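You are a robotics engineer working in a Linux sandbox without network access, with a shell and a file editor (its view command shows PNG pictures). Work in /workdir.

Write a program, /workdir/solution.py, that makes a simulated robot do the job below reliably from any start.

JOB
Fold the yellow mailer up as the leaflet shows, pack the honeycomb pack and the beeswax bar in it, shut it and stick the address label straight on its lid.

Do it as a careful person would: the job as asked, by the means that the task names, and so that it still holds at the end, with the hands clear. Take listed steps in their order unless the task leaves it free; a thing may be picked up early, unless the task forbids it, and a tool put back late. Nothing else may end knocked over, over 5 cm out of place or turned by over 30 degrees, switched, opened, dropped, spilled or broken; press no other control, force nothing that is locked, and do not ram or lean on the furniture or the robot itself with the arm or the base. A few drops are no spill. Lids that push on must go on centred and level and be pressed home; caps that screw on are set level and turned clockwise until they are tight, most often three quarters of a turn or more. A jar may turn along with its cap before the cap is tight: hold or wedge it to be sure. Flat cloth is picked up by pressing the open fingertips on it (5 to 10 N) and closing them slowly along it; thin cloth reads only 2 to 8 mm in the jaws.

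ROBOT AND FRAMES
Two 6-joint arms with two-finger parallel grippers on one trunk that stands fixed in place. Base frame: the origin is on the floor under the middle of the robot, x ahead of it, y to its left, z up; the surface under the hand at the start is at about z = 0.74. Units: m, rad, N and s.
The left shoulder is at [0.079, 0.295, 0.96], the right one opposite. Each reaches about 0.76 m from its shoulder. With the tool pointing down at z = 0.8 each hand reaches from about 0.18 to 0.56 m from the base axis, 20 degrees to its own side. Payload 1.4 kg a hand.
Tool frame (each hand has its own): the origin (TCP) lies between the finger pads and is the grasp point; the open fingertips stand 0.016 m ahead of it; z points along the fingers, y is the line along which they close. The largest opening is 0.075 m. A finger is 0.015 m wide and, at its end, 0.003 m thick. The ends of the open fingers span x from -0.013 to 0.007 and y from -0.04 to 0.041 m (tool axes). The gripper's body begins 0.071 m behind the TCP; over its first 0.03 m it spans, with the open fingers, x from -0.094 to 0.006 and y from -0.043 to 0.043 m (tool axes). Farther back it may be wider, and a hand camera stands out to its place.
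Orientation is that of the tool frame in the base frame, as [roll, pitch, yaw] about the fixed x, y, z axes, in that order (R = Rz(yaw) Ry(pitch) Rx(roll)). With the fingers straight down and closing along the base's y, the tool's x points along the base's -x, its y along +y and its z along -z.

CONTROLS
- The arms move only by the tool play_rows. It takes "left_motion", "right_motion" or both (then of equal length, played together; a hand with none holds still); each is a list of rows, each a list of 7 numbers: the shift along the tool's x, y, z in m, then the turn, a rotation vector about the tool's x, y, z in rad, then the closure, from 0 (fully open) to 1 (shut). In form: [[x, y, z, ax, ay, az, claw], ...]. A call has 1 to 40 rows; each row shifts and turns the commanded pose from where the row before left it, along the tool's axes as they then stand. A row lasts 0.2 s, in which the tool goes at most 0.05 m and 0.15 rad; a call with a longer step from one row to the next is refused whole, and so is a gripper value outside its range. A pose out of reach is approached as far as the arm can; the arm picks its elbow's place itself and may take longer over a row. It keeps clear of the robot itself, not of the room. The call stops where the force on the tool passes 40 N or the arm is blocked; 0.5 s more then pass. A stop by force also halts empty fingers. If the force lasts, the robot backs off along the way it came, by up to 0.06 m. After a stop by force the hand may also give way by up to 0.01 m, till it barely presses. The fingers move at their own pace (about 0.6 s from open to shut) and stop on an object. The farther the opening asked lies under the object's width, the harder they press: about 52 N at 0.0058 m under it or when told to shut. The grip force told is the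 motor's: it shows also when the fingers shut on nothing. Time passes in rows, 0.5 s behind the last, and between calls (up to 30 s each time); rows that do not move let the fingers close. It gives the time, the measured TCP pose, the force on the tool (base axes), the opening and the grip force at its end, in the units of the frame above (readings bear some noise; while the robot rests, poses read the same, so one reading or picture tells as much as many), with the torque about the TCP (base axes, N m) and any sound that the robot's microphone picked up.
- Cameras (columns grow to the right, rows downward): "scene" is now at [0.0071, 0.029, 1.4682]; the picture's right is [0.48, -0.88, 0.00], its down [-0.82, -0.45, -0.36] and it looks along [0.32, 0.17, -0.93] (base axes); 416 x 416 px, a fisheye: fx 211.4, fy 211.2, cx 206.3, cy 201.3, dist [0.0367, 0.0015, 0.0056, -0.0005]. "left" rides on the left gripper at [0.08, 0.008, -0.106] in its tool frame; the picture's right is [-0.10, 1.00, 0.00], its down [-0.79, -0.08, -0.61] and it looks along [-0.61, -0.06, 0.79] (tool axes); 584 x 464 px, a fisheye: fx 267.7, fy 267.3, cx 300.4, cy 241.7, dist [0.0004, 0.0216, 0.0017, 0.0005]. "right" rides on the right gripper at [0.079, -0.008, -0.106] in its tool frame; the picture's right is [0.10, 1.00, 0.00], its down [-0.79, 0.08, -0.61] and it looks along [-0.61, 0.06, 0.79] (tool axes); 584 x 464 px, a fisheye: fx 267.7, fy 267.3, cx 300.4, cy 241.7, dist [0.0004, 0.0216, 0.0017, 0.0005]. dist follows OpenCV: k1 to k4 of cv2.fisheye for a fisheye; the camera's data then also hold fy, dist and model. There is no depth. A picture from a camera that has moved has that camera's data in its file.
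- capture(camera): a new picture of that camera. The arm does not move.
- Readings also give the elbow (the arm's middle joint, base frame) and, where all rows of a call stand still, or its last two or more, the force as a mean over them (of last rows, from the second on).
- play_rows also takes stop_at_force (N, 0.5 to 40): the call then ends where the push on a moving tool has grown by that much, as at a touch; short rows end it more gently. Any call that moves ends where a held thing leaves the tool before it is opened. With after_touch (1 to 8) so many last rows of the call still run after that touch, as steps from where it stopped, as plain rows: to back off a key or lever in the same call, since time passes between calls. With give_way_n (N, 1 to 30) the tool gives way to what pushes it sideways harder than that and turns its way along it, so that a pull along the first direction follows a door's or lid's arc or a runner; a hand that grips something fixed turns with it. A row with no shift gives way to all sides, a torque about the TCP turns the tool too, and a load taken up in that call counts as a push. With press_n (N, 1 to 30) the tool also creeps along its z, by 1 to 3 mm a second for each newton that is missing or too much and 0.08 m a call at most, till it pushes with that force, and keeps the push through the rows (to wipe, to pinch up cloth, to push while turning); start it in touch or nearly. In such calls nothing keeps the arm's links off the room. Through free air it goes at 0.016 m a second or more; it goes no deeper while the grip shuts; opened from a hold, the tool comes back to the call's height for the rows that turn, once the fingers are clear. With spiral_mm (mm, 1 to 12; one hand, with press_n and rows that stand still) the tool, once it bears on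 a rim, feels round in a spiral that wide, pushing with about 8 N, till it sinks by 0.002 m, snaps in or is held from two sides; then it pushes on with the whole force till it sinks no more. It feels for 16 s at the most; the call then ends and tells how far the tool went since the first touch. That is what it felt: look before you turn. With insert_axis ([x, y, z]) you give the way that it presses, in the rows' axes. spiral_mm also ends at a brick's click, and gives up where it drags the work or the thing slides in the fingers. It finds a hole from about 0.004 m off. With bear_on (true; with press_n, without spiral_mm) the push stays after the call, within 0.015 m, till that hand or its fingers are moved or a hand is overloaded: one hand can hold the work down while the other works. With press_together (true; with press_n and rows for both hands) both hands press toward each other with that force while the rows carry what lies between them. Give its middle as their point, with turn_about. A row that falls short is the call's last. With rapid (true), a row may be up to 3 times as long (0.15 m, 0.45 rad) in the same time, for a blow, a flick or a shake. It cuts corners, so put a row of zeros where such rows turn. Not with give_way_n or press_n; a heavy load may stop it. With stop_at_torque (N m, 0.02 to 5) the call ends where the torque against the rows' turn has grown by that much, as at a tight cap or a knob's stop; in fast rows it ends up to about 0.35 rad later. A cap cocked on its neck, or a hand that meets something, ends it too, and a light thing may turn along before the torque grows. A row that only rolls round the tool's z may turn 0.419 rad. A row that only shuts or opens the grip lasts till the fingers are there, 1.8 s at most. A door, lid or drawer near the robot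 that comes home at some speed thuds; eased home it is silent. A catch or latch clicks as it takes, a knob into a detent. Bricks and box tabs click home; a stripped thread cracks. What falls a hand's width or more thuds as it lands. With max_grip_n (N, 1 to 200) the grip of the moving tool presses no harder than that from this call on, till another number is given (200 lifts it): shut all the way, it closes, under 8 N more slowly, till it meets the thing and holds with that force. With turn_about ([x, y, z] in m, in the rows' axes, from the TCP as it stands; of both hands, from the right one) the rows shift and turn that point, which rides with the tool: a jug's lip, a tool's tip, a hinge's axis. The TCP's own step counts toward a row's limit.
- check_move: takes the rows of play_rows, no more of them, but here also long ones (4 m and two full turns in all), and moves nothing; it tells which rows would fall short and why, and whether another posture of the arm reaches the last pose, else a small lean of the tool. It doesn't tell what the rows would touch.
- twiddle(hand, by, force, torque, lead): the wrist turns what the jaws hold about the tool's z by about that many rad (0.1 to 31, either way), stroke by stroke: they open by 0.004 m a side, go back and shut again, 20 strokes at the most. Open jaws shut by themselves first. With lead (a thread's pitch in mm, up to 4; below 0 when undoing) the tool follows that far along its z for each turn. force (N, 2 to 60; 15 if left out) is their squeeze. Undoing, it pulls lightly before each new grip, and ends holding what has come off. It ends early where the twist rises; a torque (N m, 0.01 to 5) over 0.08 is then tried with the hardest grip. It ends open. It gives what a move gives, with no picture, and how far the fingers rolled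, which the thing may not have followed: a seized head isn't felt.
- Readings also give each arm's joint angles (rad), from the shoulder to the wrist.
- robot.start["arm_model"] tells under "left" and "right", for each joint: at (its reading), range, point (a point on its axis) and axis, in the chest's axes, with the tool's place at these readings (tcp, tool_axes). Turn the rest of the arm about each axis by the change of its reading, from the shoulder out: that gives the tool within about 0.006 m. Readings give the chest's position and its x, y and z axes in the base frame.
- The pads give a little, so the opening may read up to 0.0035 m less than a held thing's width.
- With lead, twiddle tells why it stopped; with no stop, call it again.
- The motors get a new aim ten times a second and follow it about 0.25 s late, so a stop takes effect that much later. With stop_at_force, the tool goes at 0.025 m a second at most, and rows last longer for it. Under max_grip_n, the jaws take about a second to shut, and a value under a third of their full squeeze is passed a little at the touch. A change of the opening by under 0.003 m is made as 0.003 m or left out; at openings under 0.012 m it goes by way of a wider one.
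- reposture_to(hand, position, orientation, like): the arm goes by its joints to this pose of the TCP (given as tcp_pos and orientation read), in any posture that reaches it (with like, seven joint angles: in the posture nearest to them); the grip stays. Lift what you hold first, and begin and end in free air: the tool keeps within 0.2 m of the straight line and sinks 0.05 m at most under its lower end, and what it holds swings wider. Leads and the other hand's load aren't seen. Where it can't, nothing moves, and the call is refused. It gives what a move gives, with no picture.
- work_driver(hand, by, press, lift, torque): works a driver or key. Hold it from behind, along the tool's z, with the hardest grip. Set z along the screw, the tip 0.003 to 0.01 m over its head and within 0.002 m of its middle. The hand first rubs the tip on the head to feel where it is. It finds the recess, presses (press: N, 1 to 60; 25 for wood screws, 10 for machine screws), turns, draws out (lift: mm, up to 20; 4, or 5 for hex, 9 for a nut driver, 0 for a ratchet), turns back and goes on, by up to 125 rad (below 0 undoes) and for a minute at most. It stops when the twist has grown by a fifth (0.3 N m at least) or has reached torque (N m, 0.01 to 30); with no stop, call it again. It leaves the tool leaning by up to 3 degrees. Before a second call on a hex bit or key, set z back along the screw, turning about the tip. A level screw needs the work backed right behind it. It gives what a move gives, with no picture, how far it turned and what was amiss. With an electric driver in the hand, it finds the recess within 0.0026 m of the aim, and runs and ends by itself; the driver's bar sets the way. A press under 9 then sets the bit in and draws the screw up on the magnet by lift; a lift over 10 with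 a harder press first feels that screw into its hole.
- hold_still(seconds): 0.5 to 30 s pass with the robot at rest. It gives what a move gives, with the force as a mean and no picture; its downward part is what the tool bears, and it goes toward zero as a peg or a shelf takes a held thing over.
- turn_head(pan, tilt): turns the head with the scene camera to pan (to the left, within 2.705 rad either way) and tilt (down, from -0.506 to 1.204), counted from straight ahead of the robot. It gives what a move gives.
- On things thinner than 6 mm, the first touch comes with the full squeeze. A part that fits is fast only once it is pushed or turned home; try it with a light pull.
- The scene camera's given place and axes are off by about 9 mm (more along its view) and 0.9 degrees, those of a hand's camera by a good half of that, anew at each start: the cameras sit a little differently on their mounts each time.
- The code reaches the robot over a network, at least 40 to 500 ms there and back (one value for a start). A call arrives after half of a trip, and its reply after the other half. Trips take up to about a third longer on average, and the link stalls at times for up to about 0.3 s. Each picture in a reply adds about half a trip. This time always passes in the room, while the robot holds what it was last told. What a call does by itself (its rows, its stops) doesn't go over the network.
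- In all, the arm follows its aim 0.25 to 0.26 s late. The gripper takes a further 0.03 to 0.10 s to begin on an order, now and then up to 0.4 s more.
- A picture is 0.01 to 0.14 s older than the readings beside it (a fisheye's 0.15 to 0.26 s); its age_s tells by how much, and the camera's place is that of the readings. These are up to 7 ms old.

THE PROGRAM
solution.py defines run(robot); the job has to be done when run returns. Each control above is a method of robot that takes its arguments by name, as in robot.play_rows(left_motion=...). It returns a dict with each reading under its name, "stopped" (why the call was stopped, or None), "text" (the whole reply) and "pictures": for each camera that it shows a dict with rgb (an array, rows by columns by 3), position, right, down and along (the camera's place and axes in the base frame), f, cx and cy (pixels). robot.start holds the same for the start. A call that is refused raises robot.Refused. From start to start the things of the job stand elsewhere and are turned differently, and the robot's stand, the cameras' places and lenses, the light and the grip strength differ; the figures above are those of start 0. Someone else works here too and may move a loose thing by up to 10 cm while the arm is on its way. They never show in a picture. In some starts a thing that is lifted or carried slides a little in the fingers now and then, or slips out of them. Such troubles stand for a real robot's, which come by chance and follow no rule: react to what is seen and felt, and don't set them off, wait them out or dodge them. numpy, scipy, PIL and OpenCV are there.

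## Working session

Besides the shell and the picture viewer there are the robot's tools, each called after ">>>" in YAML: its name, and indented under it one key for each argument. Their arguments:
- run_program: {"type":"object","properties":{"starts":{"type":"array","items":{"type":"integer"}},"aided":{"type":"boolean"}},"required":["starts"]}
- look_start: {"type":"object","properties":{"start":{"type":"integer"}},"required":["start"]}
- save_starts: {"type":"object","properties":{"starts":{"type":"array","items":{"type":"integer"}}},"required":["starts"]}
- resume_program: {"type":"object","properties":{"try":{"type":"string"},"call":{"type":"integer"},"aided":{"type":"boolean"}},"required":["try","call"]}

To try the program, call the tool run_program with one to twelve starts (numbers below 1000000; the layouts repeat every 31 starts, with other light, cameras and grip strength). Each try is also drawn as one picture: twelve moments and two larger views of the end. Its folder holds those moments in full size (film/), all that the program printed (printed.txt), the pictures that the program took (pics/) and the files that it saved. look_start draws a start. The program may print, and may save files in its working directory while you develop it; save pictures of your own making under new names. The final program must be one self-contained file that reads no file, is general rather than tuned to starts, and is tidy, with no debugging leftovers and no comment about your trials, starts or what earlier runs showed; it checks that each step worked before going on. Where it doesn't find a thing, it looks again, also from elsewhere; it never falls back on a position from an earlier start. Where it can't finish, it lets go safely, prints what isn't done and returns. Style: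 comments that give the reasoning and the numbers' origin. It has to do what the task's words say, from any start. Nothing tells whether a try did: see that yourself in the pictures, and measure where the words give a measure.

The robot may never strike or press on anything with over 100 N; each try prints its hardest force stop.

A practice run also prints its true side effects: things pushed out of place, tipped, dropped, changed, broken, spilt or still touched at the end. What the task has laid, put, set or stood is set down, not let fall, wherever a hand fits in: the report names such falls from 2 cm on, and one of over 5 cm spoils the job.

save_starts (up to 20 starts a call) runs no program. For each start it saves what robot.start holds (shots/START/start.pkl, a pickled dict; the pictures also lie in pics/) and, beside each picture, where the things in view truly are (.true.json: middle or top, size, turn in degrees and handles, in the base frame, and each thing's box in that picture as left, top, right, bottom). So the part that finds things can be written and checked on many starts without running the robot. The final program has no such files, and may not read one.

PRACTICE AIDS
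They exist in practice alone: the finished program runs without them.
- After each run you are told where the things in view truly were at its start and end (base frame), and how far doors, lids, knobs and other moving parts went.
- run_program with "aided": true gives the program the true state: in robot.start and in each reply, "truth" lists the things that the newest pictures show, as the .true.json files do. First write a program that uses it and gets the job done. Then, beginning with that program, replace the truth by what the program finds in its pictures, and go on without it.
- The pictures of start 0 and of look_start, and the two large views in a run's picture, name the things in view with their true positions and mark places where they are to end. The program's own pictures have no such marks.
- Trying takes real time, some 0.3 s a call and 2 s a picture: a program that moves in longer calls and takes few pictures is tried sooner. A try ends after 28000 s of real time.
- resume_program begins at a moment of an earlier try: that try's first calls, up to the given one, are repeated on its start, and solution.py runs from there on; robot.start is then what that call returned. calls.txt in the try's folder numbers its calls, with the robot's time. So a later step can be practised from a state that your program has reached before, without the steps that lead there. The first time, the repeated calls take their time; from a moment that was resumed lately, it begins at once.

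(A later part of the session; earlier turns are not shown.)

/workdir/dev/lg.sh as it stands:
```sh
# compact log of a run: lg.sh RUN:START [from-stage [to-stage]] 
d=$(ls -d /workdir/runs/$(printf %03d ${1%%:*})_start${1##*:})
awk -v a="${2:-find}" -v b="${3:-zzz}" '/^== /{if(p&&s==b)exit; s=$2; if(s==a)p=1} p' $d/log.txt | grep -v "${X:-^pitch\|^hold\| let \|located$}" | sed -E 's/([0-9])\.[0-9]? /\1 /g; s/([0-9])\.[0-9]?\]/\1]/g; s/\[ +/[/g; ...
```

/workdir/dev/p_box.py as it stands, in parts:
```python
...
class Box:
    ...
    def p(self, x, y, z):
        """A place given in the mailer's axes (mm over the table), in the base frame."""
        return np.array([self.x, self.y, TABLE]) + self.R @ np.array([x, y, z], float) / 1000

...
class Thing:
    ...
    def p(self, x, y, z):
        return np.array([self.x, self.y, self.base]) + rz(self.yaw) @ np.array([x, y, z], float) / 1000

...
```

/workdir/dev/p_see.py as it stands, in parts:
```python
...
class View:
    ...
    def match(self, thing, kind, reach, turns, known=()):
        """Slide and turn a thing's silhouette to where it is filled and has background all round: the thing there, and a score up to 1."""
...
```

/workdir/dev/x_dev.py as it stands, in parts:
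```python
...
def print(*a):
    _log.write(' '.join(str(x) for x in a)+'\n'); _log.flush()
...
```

```bash
cd /workdir/dev; W=170 ./lg.sh 62:4 rw rw | grep -v MOVED; for s in 0 2 5 9 11 12 13 14 30; do echo "- $s"; W=150 ./lg.sh 62:$s rw lw | grep "pinched\|done\|carried\|wing l\|wing r" | sed 's/lag\[[^]]*\] //; s/F\[[^]]*\] *//; s/w[0-9] g[0-9]* //; s/^[0-9]* //' | tr '\n' ';'; echo; done
```

```text
== rw 823 363 1048
278 pinched l:[-54 60 158] lag[1 1 -1] F[-0 -2 1] w2 g51 M(17,-6,-2) lid=7 Lw=2
281 wing r:[55 56 138] lag[1 1 2] F[3 -0 1] w10 g2 M(20,-5,1) Lw=-1 Rw=172
283 wing r:[140 56 134] lag[1 0 -2] F[-0 3 -0] M(22,0,2) Rw=80
 states [5 0 -19 -28 -29]
 look (391,38,-88) err(3.1,1.5,-0.0) found0.91 moved(21,1,2) Lt90/78 Li90/101 Rw90/81 Rt90/76 Ri90/103
287 done M(-3,-2,0) lid=1
- 0
pinched l:[-53 61 161] M(-2,-0,1);wing r:[60 56 136] w10 g2 M(-5,1,1) Rw=158;wing r:[140 57 135] M(-5,0,1) Rw=92;done M(-0,-2,1) front=89;pinched r:[56 59 161] M(1,-2,2) Rw=89;wing l:[-57 56 137] w10 g2 M(-0,1,1) Lw=167 Rw=87;wing l:[-140 57 137] M(-0,1,1) Lw=97;done M(-0,-2,1);
- 2
pinched l:[-56 58 157] M(-3,-1,0);wing r:[56 55 135] M(-4,2,0) Rw=164;wing r:[139 57 132] M(-4,2,0) Rw=95;done M(-2,-1,0) front=89;pinched r:[54 59 159] M(-0,0,1) Rw=90;wing l:[-58 54 133] w10 g1 M(0,1,1) Lw=165;wing l:[-140 56 133] Lw=96;done M(-2,-2,-0);
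- 5
pinched l:[-55 58 159] M(-1,-2,0);wing r:[58 56 138] M(-1,1,1) Rw=165;wing r:[140 58 137] M(-2,1,1) Rw=96;done front=89;pinched r:[55 60 163] w2 g60;wing l:[-58 56 133] w10 g2 Lw=166 Lt=79;wing l:[-141 54 134] Lw=96;done M(0,-2,0);
- 9
pinched l:[-53 58 162] M(-2,-1,0);wing r:[56 56 136] w10 g1 M(-2,1,1) Rw=165;wing r:[140 56 134] M(-2,2,0) Rw=96;done front=89;pinched r:[54 58 161] w2 g58;wing l:[-56 55 135] w10 g2 M(-1,2,-0) back=90 Lw=166;wing l:[-139 54 135] M(-1,2,0) Lw=97;done;
- 11
pinched l:[-56 57 161] M(-2,-3,-0);wing r:[55 54 136] w10 g1 M(-2,-1,0) Rw=166;wing r:[139 55 134] M(-2,-1,0) Rw=97;done M(-0,-3,0) front=89;pinched r:[55 58 161] M(-0,-2,0);wing l:[-58 55 136] w10 g1 M(-2,-1,-1) Lw=166;wing l:[-141 54 136] M(-2,-1,-0) Lw=97;done M(0,-3,-0);
- 12
pinched l:[-55 58 160] M(-1,-1,0);wing r:[58 56 138] w10 g2 M(-1,1,0) back=90 Rw=163;wing r:[140 56 136] M(-1,1,0) Rw=95;done M(1,-1,0);pinched r:[57 57 161] M(1,-1,0);wing l:[-57 55 134] w10 g2 Lw=165;wing l:[-138 55 136] Lw=97;done;
- 13
pinched l:[-52 56 160] M(-2,-1,-0);wing r:[57 55 137] w10 g2 M(-5,2,0) Rw=162;wing r:[138 56 136] M(-5,2,0) Rw=94;done front=89;pinched r:[55 57 163] w2 g51;wing l:[-56 54 135] M(-3,3,-0) Lw=166;wing l:[-138 53 136] M(-2,3,-0) Lw=97;done M(-0,-1,-1);
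- 14
pinched l:[-53 59 157] M(-1,-3,0) back=88 lid=3;wing r:[57 54 137] w10 g1 M(-5,-3,0) Rw=163;wing r:[138 55 135] M(-6,-3,0) Rw=94;done M(-1,-2,0);pinched r:[57 57 161] M(-1,-2,0);wing l:[-55 55 133] w10 g2 M(-3,-2,-0) Lw=168;wing l:[-137 54 133] M(-3,-2,0) Lw=98;done M(-1,-1,0);
- 30
pinched l:[-56 57 162] M(-2,-1,0);wing r:[55 53 137] w10 g1 M(-1,2,-0) Rw=166;wing r:[138 54 134] M(-1,2,-0) Rw=96;done;pinched r:[55 57 161] w2 g51;wing l:[-57 55 136] w10 g1 M(-3,2,-1) Lw=167;wing l:[-141 55 136] M(-3,3,-0) Lw=97;done;
```

```bash
cd /workdir/dev; W=160 ./lg.sh 62:4 lr pack | grep -v "MOVED\|touch\|press\|pushed\|spot\|^grip\|tight" | sed 's/ r:\[[^]]*\] lag\[[^]]*\] F\[[^]]*\] w[0-9]* g[0-9]*\( M\|$\)/ \1/' | tail -48
```

```text
191 (178, 47) l:[-181 -10 44] lag[-3 3 -3] F[-3 1 -2] r:[94 23 31] lag[1 -4 -3] F[1 0 7] w2 g51 Lo=8 Lt=32 Li=21 Rbe=91
192 (79, 73) l:[-77 -14 74] lag[1 0 1] F[-3 -4 4] r:[94 23 31] lag[1 -4 -3] F[2 0 8] w2 g51 Lo=90 Lt=37 Li=17
193 (73, 15) l:[-70 -7 18] lag[2 6 3] F[-1 -1 5] w25 g2  M(2,0,0) Lt=99 Li=59
194 shut l:[-92 -6 15] lag[2 7 5] F[0 -1 13] w8 g51 M(3,0,0) Lt=71 Li=109
195 shut l:[-92 -11 8] lag[2 2 0] F[2 1 4] w8 g51 M(3,0,0) Lt=77 Li=103
196 shut l:[-92 -11 8] lag[2 2 0] F[2 2 4] w8 g50 M(3,0,0)
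 states [5 47 -176 -269 -172 -106]
 look (398,-55,-92) err(-0.5,0.5,-0.2) found0.88 moved(3,-1,1) Lt90/79 Li90/100
202 done back=83 Lt=79 Li=100
== rr 616 272 765
205 pinched l:[-93 -19 33] lag[0 0 -0] F[-0 -0 1] w8 g51
206 carried l:[-88 -14 34] lag[6 5 0] F[3 2 1] w8 g51 M(8,4,0) tilt2 Li=102
 look (389,-2,-90) err(-0.3,0.4,-0.4) found0.87 moved(8,4,0) Lt90/78 Li90/101
 look (389,-2,-90) err(0.0,0.3,0.3) found0.64 moved(0,-1,-0) Lt90/78 Li90/101
218 cracked r:[198 -4 49] lag[3 2 -4] F[3 -0 -1] w30 g2 Ro=4 Rt=26 Ri=18
 look (389,-2,-90) err(-0.0,0.6,-0.6) found0.87 moved(0,-0,0) Lt90/78 Li90/101
226 pinched l:[-93 -18 33] lag[1 1 -0] F[0 -0 1] w8 g51 M(2,-1,-0) Lt=77
227 bear l:[-92 -21 32] lag[2 -1 -1] F[-6 -1 14] w8 g51 M(2,-1,-0) Lt=79
 look (389,-5,-91) err(1.9,-0.4,0.3) found0.55 moved(2,-1,-0) Lt90/79 Li90/101
231 under r:[217 -15 1] lag[5 -1 -2] F[4 -1 1]
232 (178, 47) r:[188 -8 43] lag[10 5 -3] F[3 2 -1] l:[-96 -20 32] lag[1 -1 -1] F[-4 -1 14] w9 g51 M(-2,1,0) Rt=39 Ri=19
233 (79, 73) r:[77 -12 77] lag[-1 1 4] F[1 -2 4] l:[-96 -20 32] lag[1 -1 -1] F[-3 0 13] w9 g51 M(-2,1,0) Ro=83 Rt=51 Ri=13
234 (73, 15) r:[72 -8 18] lag[-0 5 3] F[-0 0 4] w24 g2 l:[-96 -20 32] lag[1 -1 -1] F[-3 -0 14] w9 g51 M(-2,1,0) Ro=90 Rt=87 Ri=72
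235 shut  M(-2,1,0) Rt=76 Ri=104
236 shut  M(-2,1,0)
237 shut  M(-2,1,0)
 states [5 50 0 -75]
 look (390,-4,-90) err(1.0,1.1,-0.5) found0.82 moved(-2,2,1) Lt90/79 Li90/100 Rt90/76 Ri90/103
243 done Li=100
== pack 727 321 937
246 pinched l:[-92 -18 33] lag[2 1 -0] F[-1 -2 0] w8 g51 M(2,-1,-0) Li=102
247 carried l:[-88 -17 33] lag[6 2 -0] F[2 2 1] w8 g51 M(8,-0,-0) tilt1
 look (390,62,-90) err(2.1,1.0,-0.2) found0.83 moved(8,-0,0) Lt90/78 Li90/101 Rt90/76 Ri90/103
 look (390,62,-90) err(2.7,0.8,-0.1) found0.82 moved(-2,-1,0) Lt90/78 Li90/101 Rt90/76 Ri90/103
253 taken l:[-226 54 6] lag[1 1 -0] F[0 0 0] w30 g22 M(-3,-1,-0)
254 carrying l:[-226 54 18] lag[1 1 -3] F[-0 0 -3] w30 g22 M(-3,-1,-0)
255 carrying l:[42 3 80] lag[0 -1 -1] F[-2 -2 0] w30 g22 M(-3,-1,-0)
257 down l:[43 4 8] lag[1 0 -1] F[-0 -0 2] w30 g21 M(-3,-1,-0)
 look (390,62,-90) err(3.1,0.6,-0.2) found0.82 moved(-3,-1,0) Lt90/78 Li90/101 Rt90/76 Ri90/103
264 nudged l:[-213 14 48] lag[2 0 -3] F[-0 0 -2] M(-4,-1,-0)
AGAIN the left hand does not reach there
 look (390,62,-90) err(2.6,0.9,-0.1) found0.83 moved(-3,-1,0) Lt90/78 Li90/101 Rt90/76 Ri90/103
268 taken l:[-210 12 4] lag[1 1 -2] F[-0 -0 0] w56 g25 M(-3,-1,-0)
269 carrying l:[-210 10 16] lag[1 -0 -5] F[-0 -0 -3] w56 g26 M(-3,-1,-0)
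270 carrying l:[-29 1 77] lag[0 -2 -3] F[-1 -2 0] w56 g26 M(-3,-1,-0)
272 down l:[-28 3 7] lag[1 -0 -2] F[-0 0 2] w56 g25 M(-3,-1,-0)
 look (390,62,-90) err(3.1,0.5,-0.2) found0.82 moved(-3,-1,0) Lt90/78 Li90/101 Rt90/76 Ri90/103
275 done M(-3,-1,0)
```

View /workdir/runs/062_start4/film.png

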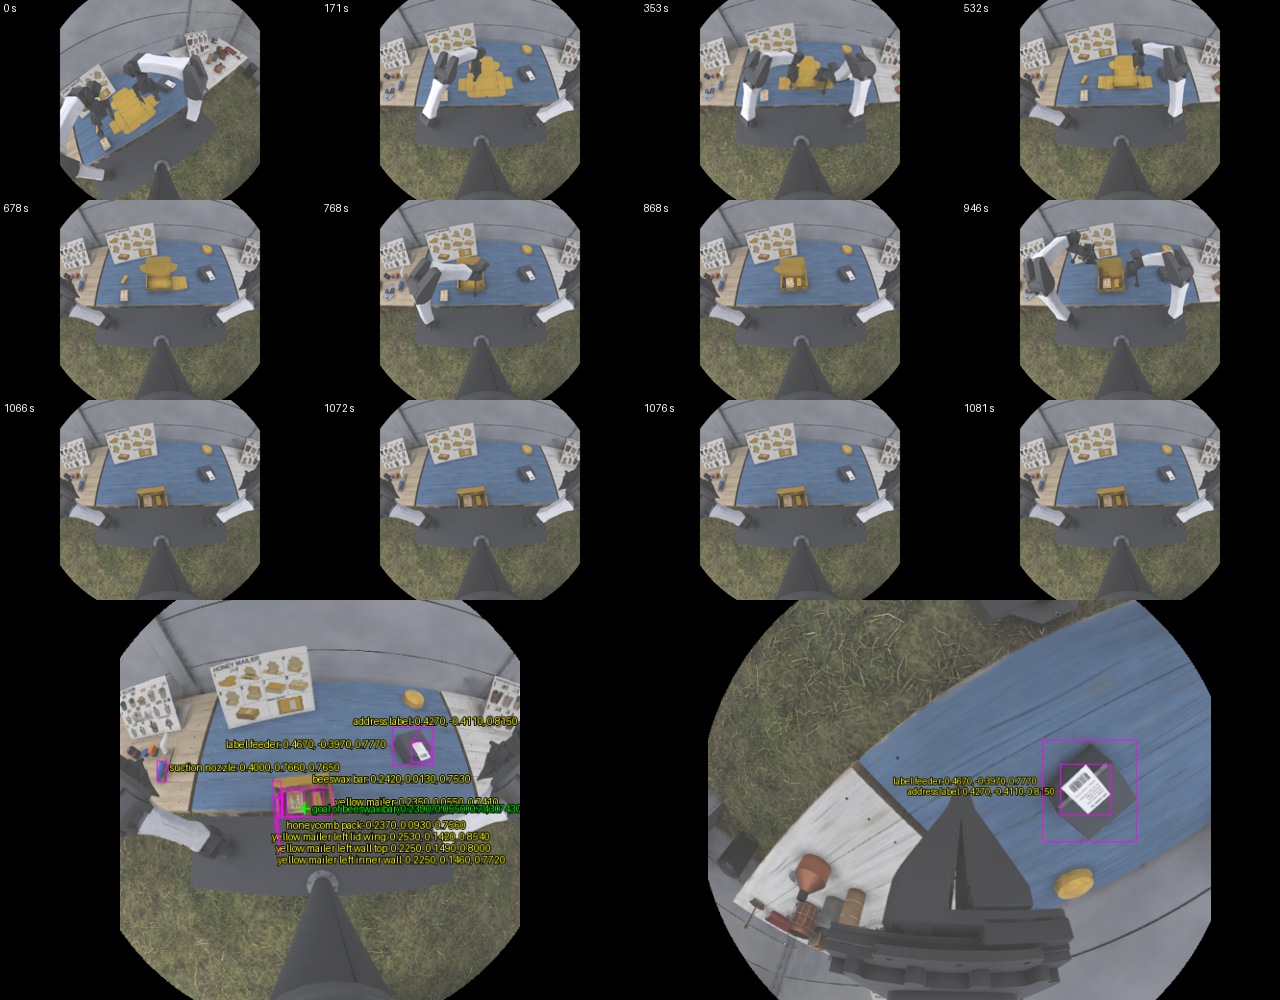

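```bash
cd /workdir/dev; cat > t_roll.py <<'EOF'
import glob,re,sys
for f in sorted(glob.glob('/workdir/runs/06[%s]*/log.txt'%sys.argv[1])):
    st={};stage='';out={}
    for l in open(f):
        if l.startswith('=='): stage=l.split()[1]
        for k,v in re.findall(r' (\w+)=(-?\d+)',l): st[k]=int(v)
        if stage in('lr','rr'):
            S=stage[0].upper();o=out.setdefault(stage,[])
            if '>> heard' in l: o.append('*'*l.count('click'))
            m=re.match(r'\d+ (shut|wiped|\(73, 15\)|\(79, 73\)|done)',l)
            if m:
                M=re.search(r'M\((.*?)\)',l);p=re.search(r':\[(.*?)\] lag\[(.*?)\] F\[(.*?)\]',l)
                if m[1]=='(79, 73)': o.append(f"b{st['back']} f{st['front']} {st[S+'o']}/{st[S+'t']}/{st[S+'i']}")
                elif m[1]=='done': o.append(f"={st[S+'t']}")
                else: o.append(f"{m[1][0] if m[1][0]!='(' else 'c'}{st[S+'t']}/{st[S+'i']} z{float(p[1].split()[2]):.0f}"+(f" F{float(p[3].split()[2]):.0f} M{M[1] if M else ''}" if m[1]=='shut' else ''))
    for k,o in out.items(): print(f.split('/')[3].replace('_start','/')[1:],k,' '.join(o)[:170])
EOF
python3 t_roll.py 12
```

```text
61/1 lr b89 f85 75/64/13 c98/57 z17 s71/109 z14 F14 M4,2,-0 ** w81/100 z5 =81
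61/1 rr b89 f88 75/61/12 c99/57 z21 s72/108 z17 F10 M-2,0,-0 ** w82/99 z7 =82
61/11 lr b90 f85 49/90/12 c29/87 z58 s25/91 z59 F4 M26,7,-2 s37/79 z57 F3 M14,8,-2 s69/111 z13 F4 M8,7,-1 w70/110 z5 b89 f85 25/82/43 c70/105 z18 s69/109 z13 F4 M9,3,-1 b89 f85 24
61/16 lr b89 f85 68/70/13 c98/58 z19 s70/110 z17 F17 M4,2,1 ** w80/100 z8 =80
61/16 rr b89 f88 79/56/12 c99/56 z19 s71/109 z16 F12 M-1,1,0 ** w82/99 z5 =82
61/22 lr b89 f84 64/74/12 c98/56 z21 s68/112 z17 F9 M3,4,0 ** w82/99 z8 =82
61/22 rr b89 f88 76/57/13 c99/54 z23 s72/100 z20 F12 M-3,1,1 s68/112 z14 F5 M-3,1,1 ** w82/99 z2 =82
61/25 lr b84 f86 79/55/14 c94/62 z19 s68/112 z14 F12 M6,2,1 w80/101 z5 s80/101 z7 F-0 M6,-0,2 w80/101 z4 ** =80
61/25 rr b86 f88 90/39/13 c99/56 z19 s69/111 z16 F13 M ** w83/98 z4 =83
61/27 lr b89 f86 78/58/13 c99/57 z20 s68/112 z16 F14 M2,2,1 ** w82/99 z8 =82
61/27 rr b89 f88 79/56/15 c99/59 z18 s70/110 z17 F12 M-2,2,0 ** w83/97 z2 =83
62/0 lr b90 f85 69/67/12 c99/56 z21 s69/111 z17 F10 M6,3,0 ** w81/100 z6 =81
62/0 rr b90 f88 81/58/11 c99/58 z21 s74/106 z16 F9 M-1,1,1 ** w81/99 z6 =81
62/11 lr b88 f83 65/74/13 c93/63 z21 s74/106 z17 F8 M5,1,0 ** w81/99 z5 =81
62/11 rr b88 f88 90/43/13 c99/58 z18 s70/110 z15 F14 M ** w80/100 z6 =80
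62/12 lr b88 f85 66/74/11 c99/56 z19 s71/109 z15 F12 M5,2,-0 ** w81/99 z8 =81
62/12 rr b88 f87 70/68/12 c99/59 z20 s71/109 z18 F8 M-2,1,0 ** w82/98 z5 =82
62/13 lr b89 f86 61/80/11 c98/57 z19 s71/109 z16 F12 M7,4,-1 ** w82/98 z7 =82
62/13 rr b91 f88 74/66/11 c99/55 z20 s74/106 z16 F9 M-2,2,0 ** w82/98 z6 =82
62/14 lr b89 f85 74/66/12 c98/58 z18 s70/110 z16 F16 M3,1,0 s78/102 z9 F6 M3,1,0 s78/102 z8 F2 M3,1,0 =78
62/14 rr b83 f85 78/60/11 c86/69 z21 s67/113 z16 F8 M-2,1,1 s67/113 z12 F6 M-2,1,1 s67/113 z12 F2 M-2,1,1 ** b83 f85 74/46/64 c68/91 z20 s68/112 z16 F8 M-2,3,2 w78/102 z3 =78
62/15 lr b87 f82 90/35/8 c73/84 z22 s71/110 z18 F10 M4,1,1 w71/110 z7 s68/112 z11 F-0 M4,-0,2 w68/112 z5 s66/114 z10 F-0 M4,-1,3 w66/114 z6 b87 f82 69/40/66 c58/99 z19 s63/117 z14
62/2 lr b90 f84 71/69/13 c97/60 z18 s68/112 z15 F12 M2,2,0 ** w82/98 z5 =82
62/2 rr b90 f88 83/52/15 c99/59 z18 s71/109 z15 F14 M ** w83/97 z3 =83
62/30 lr b89 f84 64/73/14 c98/57 z20 s69/111 z16 F11 M4,2,-0 ** w81/100 z7 =81
62/30 rr b86 f88 86/49/11 c99/58 z19 s70/110 z16 F14 M ** w80/100 z8 =80
62/4 lr b87 f86 90/37/17 c99/59 z19 s71/109 z15 F14 M3,0,0 s77/103 z9 F5 M3,0,0 s77/103 z8 F4 M3,0,0 =79
62/4 rr b83 f86 83/51/13 c87/72 z19 s76/104 z13 F10 M-2,1,0 s76/104 z10 F4 M-2,1,0 s76/104 z9 F5 M-2,1,0 =76
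62/5 lr b89 f82 76/60/17 c88/68 z18 s72/108 z14 F9 M3,1,0 ** w81/100 z5 =81
62/5 rr b89 f88 71/64/15 c99/56 z22 s72/108 z18 F13 M-2,1,0 ** w82/98 z9 =82
62/9 lr b88 f83 88/39/13 c90/63 z23 s69/111 z17 F10 M2,1,0 w80/100 z8 s80/100 z9 F-0 M3,-1,2 ** w80/100 z6 =80
62/9 rr b88 f88 84/49/14 c99/58 z18 s70/110 z14 F13 M-1,1,0 w71/109 z10 s76/105 z9 F1 M-1,2,0 ** w81/99 z3 =81
```

```bash
cd /workdir/dev; cat > t_front.py <<'EOF'
import glob,re,sys,numpy as np
for f in sorted(glob.glob('/workdir/runs/06[%s]*/log.txt'%sys.argv[1])):
    st={};stage='';tz=None
    for l in open(f):
        if l.startswith('=='): stage=l.split()[1]
        for k,v in re.findall(r' (\w+)=(-?\d+)',l): st[k]=int(v)
        if stage=='front':
            p=re.search(r' l:\[(.*?)\] lag\[(.*?)\] F\[(.*?)\]',l)
            if p: w,lag,F=[np.array(x.split(),float) for x in p.groups()]
            if ' touch l' in l: tz=w[2]+0.2*F[2]-2.6
            if ' folded ' in l:
                M=re.search(r'M\((.*?)\)',l);a=180-np.degrees(np.arctan2(w[2]-1.3,w[1]+59));r=np.hypot(w[2]-1.3,w[1]+59)
                o=f"{f.split('/')[3][1:].replace('_start','/'):6} read {a+1.6:.0f} r{r:.0f} true {st['front']} ears {st.get('Lfe')} lag{lag[1:]} F{F[1:]} tz{tz:.1f} M{M[1] if M else ''}"
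            if ' done' in l: print(o,'rest',st['front'])
EOF
python3 t_front.py 012
```

```text
60/10  read 145 r47 true 143 ears -15 lag[-1.8  5.4] F[-5.7 16.5] tz2.2 M rest 86
60/19  read 146 r44 true 142 ears -13 lag[-3.7  2.9] F[-5.3 16.5] tz0.9 M rest 86
60/2   read 147 r47 true 142 ears -12 lag[-0.9  4.3] F[-7.5 15.4] tz-0.7 M-0,1,-1 rest 85
60/27  read 148 r50 true 142 ears -12 lag[1.8 4.8] F[-4.5 16.3] tz2.1 M-3,5,-1 rest 85
60/3   read 147 r48 true 141 ears -11 lag[-0.5  4.6] F[-6.5 15. ] tz-0.6 M-1,1,-1 rest 85
60/7   read 149 r48 true 139 ears -7 lag[1.  3.9] F[-5.2 12.3] tz0.9 M-5,6,-2 rest 83
60/8   read 148 r48 true 143 ears -16 lag[0.5 4. ] F[-5.  18.3] tz-0.6 M-1,1,-1 rest 86
61/1   read 146 r46 true 141 ears -11 lag[-1.8  4.2] F[-5.3 15.8] tz-0.3 M-3,1,-1 rest 85
61/11  read 145 r45 true 141 ears -11 lag[-3.7  3.9] F[-5.9 15.3] tz-0.2 M-1,0,-1 rest 85
61/16  read 150 r50 true 141 ears -10 lag[2.5 3.7] F[-6.5 14.5] tz1.9 M-5,6,-2 rest 84
61/2   read 147 r47 true 141 ears -12 lag[-0.7  4.5] F[-5.1 13.5] tz-0.5 M rest 85
61/22  read 148 r48 true 141 ears -10 lag[0.3 4.1] F[-6.2 15.1] tz-0.2 M-1,4,-2 rest 84
61/25  read 146 r46 true 142 ears -13 lag[-2.   4.6] F[-4.7 17.4] tz0.2 M rest 86
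61/27  read 147 r47 true 142 ears -14 lag[-0.7  4.6] F[-5.3 14.4] tz1.2 M-2,2,-0 rest 85
61/30  read 148 r46 true 142 ears -13 lag[-1.3  2.7] F[-5.  16.4] tz-0.9 M-2,3,-2 rest 85
62/0   read 148 r50 true 141 ears -11 lag[2.5 5.4] F[-5.1 14.8] tz-1.3 M0,2,-1 rest 85
62/11  read 146 r46 true 139 ears -7 lag[-2.2  4.4] F[-5.8 12.6] tz-0.4 M-2,3,-3 rest 83
62/12  read 148 r46 true 142 ears -12 lag[-1.3  3. ] F[-6.9 15. ] tz-0.9 M rest 85
62/13  read 147 r48 true 142 ears -12 lag[-0.4  4.8] F[-6.1 14.9] tz0.7 M-1,2,-1 rest 85
62/14  read 148 r48 true 141 ears -11 lag[0.9 4.2] F[-4.7 13.7] tz0.0 M-0,2,-2 rest 84
62/15  read 146 r47 true 137 ears -4 lag[-1.5  4.3] F[-3.5  9.6] tz-1.0 M0,4,-4 rest 81
62/2   read 149 r50 true 140 ears -8 lag[2.6 4.4] F[-4.4 13.6] tz-0.3 M-2,5,-4 rest 83
62/30  read 150 r51 true 140 ears -8 lag[3.8 4.3] F[-4.5 12.4] tz-1.2 M-0,5,-5 rest 83
62/4   read 148 r47 true 142 ears -12 lag[-0.8  3.6] F[-6.3 14.7] tz-0.7 M-2,2,-2 rest 86
62/5   read 149 r45 true 137 ears -4 lag[-1.2  1.6] F[-5.1 10.7] tz-0.1 M-1,5,-4 rest 82
62/9   read 148 r50 true 139 ears -8 lag[1.9 5.1] F[-4.6 11.9] tz-0.5 M-1,4,-3 rest 83
```

```bash
cd /workdir/dev; for r in 61:2 62:2 61:30 62:30; do W=150 ./lg.sh $r front front | tail -9 | grep -v "states\|done\|spot"; echo; done
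```

```text
110 touch r:[37 23 1] lag[-2 1 6] F[1 -3 5] w0 g44 front=20
111 press r:[40 21 -3] lag[0 -0 -1] F[-2 1 17] w0 g43
115 raised l:[-61 -90 31] lag[0 5 1] F[-0 -1 -6] w32 g2 front=48
116 folded l:[-62 -20 28] lag[-0 -0 4] F[-1 -5 13] front=141 Lfe=-12 Rfe=-12
 look (419,13,-88) err(-0.2,-0.1,-0.6) found0.92 moved(0,1,-0) Lfe0/-9 Rfe0/-9

126 press r:[61 19 -4] lag[1 -2 -4] F[-3 3 11] w0 g43 M(-4,4,-0)
 look (431,43,-92) err(0.5,-0.9,0.1) found0.53 moved(-4,4,-0)
130 raised l:[-62 -89 31] lag[-0 7 1] F[0 -1 -6] w32 g1 M(-1,2,-1) front=49
131 folded l:[-63 -16 28] lag[-1 2 4] F[-2 -4 13] M(-2,5,-4) front=140 Lfe=-8 Rfe=-8 Ro=0
 look (435,44,-95) err(0.8,-0.7,-0.1) found0.96 moved(-2,5,-3)

101 tipped l:[-20 -89 -5] lag[-5 -8 -3] F[-2 -1 25] r:[93 29 128] lag[-1 -0 -0] F[-2 4 -2] w2 g51 M(-1,-18,0) tilt40 front=40 back=2 Lo=2 Ro=2
 look (396,-22,-90) err(0.3,-0.2,0.6) found0.84 moved(-2,1,-0)
110 touch r:[58 20 0] lag[-2 -1 6] F[-1 1 7] front=19 back=0
111 press r:[58 20 -2] lag[-1 -1 -0] F[0 1 22]
115 raised l:[-61 -92 30] lag[1 4 0] F[0 -2 -6] w32 g1 M(-1,1,-1) front=48 Lo=0
116 folded l:[-62 -20 26] lag[-0 -1 2] F[-5 -5 16] M(-2,3,-2) front=142 Lfe=-13 Rfe=-13 Ro=0
 look (400,-20,-92) err(0.6,-0.7,0.8) found0.89 moved(-2,3,-3) Lfe0/-10 Rfe0/-10

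 look (399,-28,-91) err(0.0,-0.1,0.3) found0.87 moved(-2,4,-0)
109 touch r:[56 26 0] lag[-4 4 6] F[2 -1 8] M(-5,4,-0) front=20 Lo=0 Ro=0
110 press r:[59 20 -4] lag[-0 -1 -3] F[-2 3 13] M(-5,4,-0)
 look (403,-23,-91) err(-0.4,0.5,0.5) found0.74 moved(-5,4,-0)
114 raised l:[-61 -89 30] lag[0 6 0] F[-0 -3 -5] w32 g2 M(1,1,-2) front=48
115 folded l:[-62 -15 28] lag[-0 3 4] F[-3 -4 12] M(-0,5,-5) front=140 Lfe=-8 Rfe=-8
 look (408,-23,-95) err(-0.6,0.3,0.3) found0.92 moved(0,4,-5)
```

```bash
cd /workdir; wc -l dev/*.py; ls runs | tail -15
```

```text
    31 dev/base0.py
    49 dev/cal0.py
    13 dev/cal1.py
    40 dev/dry.py
     8 dev/dry2.py
     9 dev/dry3.py
    16 dev/e.py
    79 dev/e_label_exp.py
    18 dev/e_main.py
    79 dev/e_stages.py
    32 dev/e_survey.py
    72 dev/fit0.py
    17 dev/kfit.py
    15 dev/kfit2.py
    13 dev/lib.py
    12 dev/mk.py
   112 dev/p_box.py
   331 dev/p_core.py
   792 dev/p_job.py
   898 dev/p_ops.py
    96 dev/p_plan.py
    13 dev/p_run.py
   237 dev/p_see.py
   293 dev/p_work.py
    43 dev/stubs.py
    40 dev/t_cal.py
    14 dev/t_edge.py
    14 dev/t_front.py
    11 dev/t_hold.py
    29 dev/t_label.py
    14 dev/t_label2.py
    18 dev/t_lay.py
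    23 dev/t_plan.py
    25 dev/t_reach.py
    16 dev/t_roll.py
    17 dev/t_station.py
    45 dev/util.py
    89 dev/view.py
   139 dev/x_dev.py
  3812 total
061_start25
061_start27
061_start30
062_start0
062_start11
062_start12
062_start13
062_start14
062_start15
062_start2
062_start30
062_start4
062_start5
062_start6
062_start9
```

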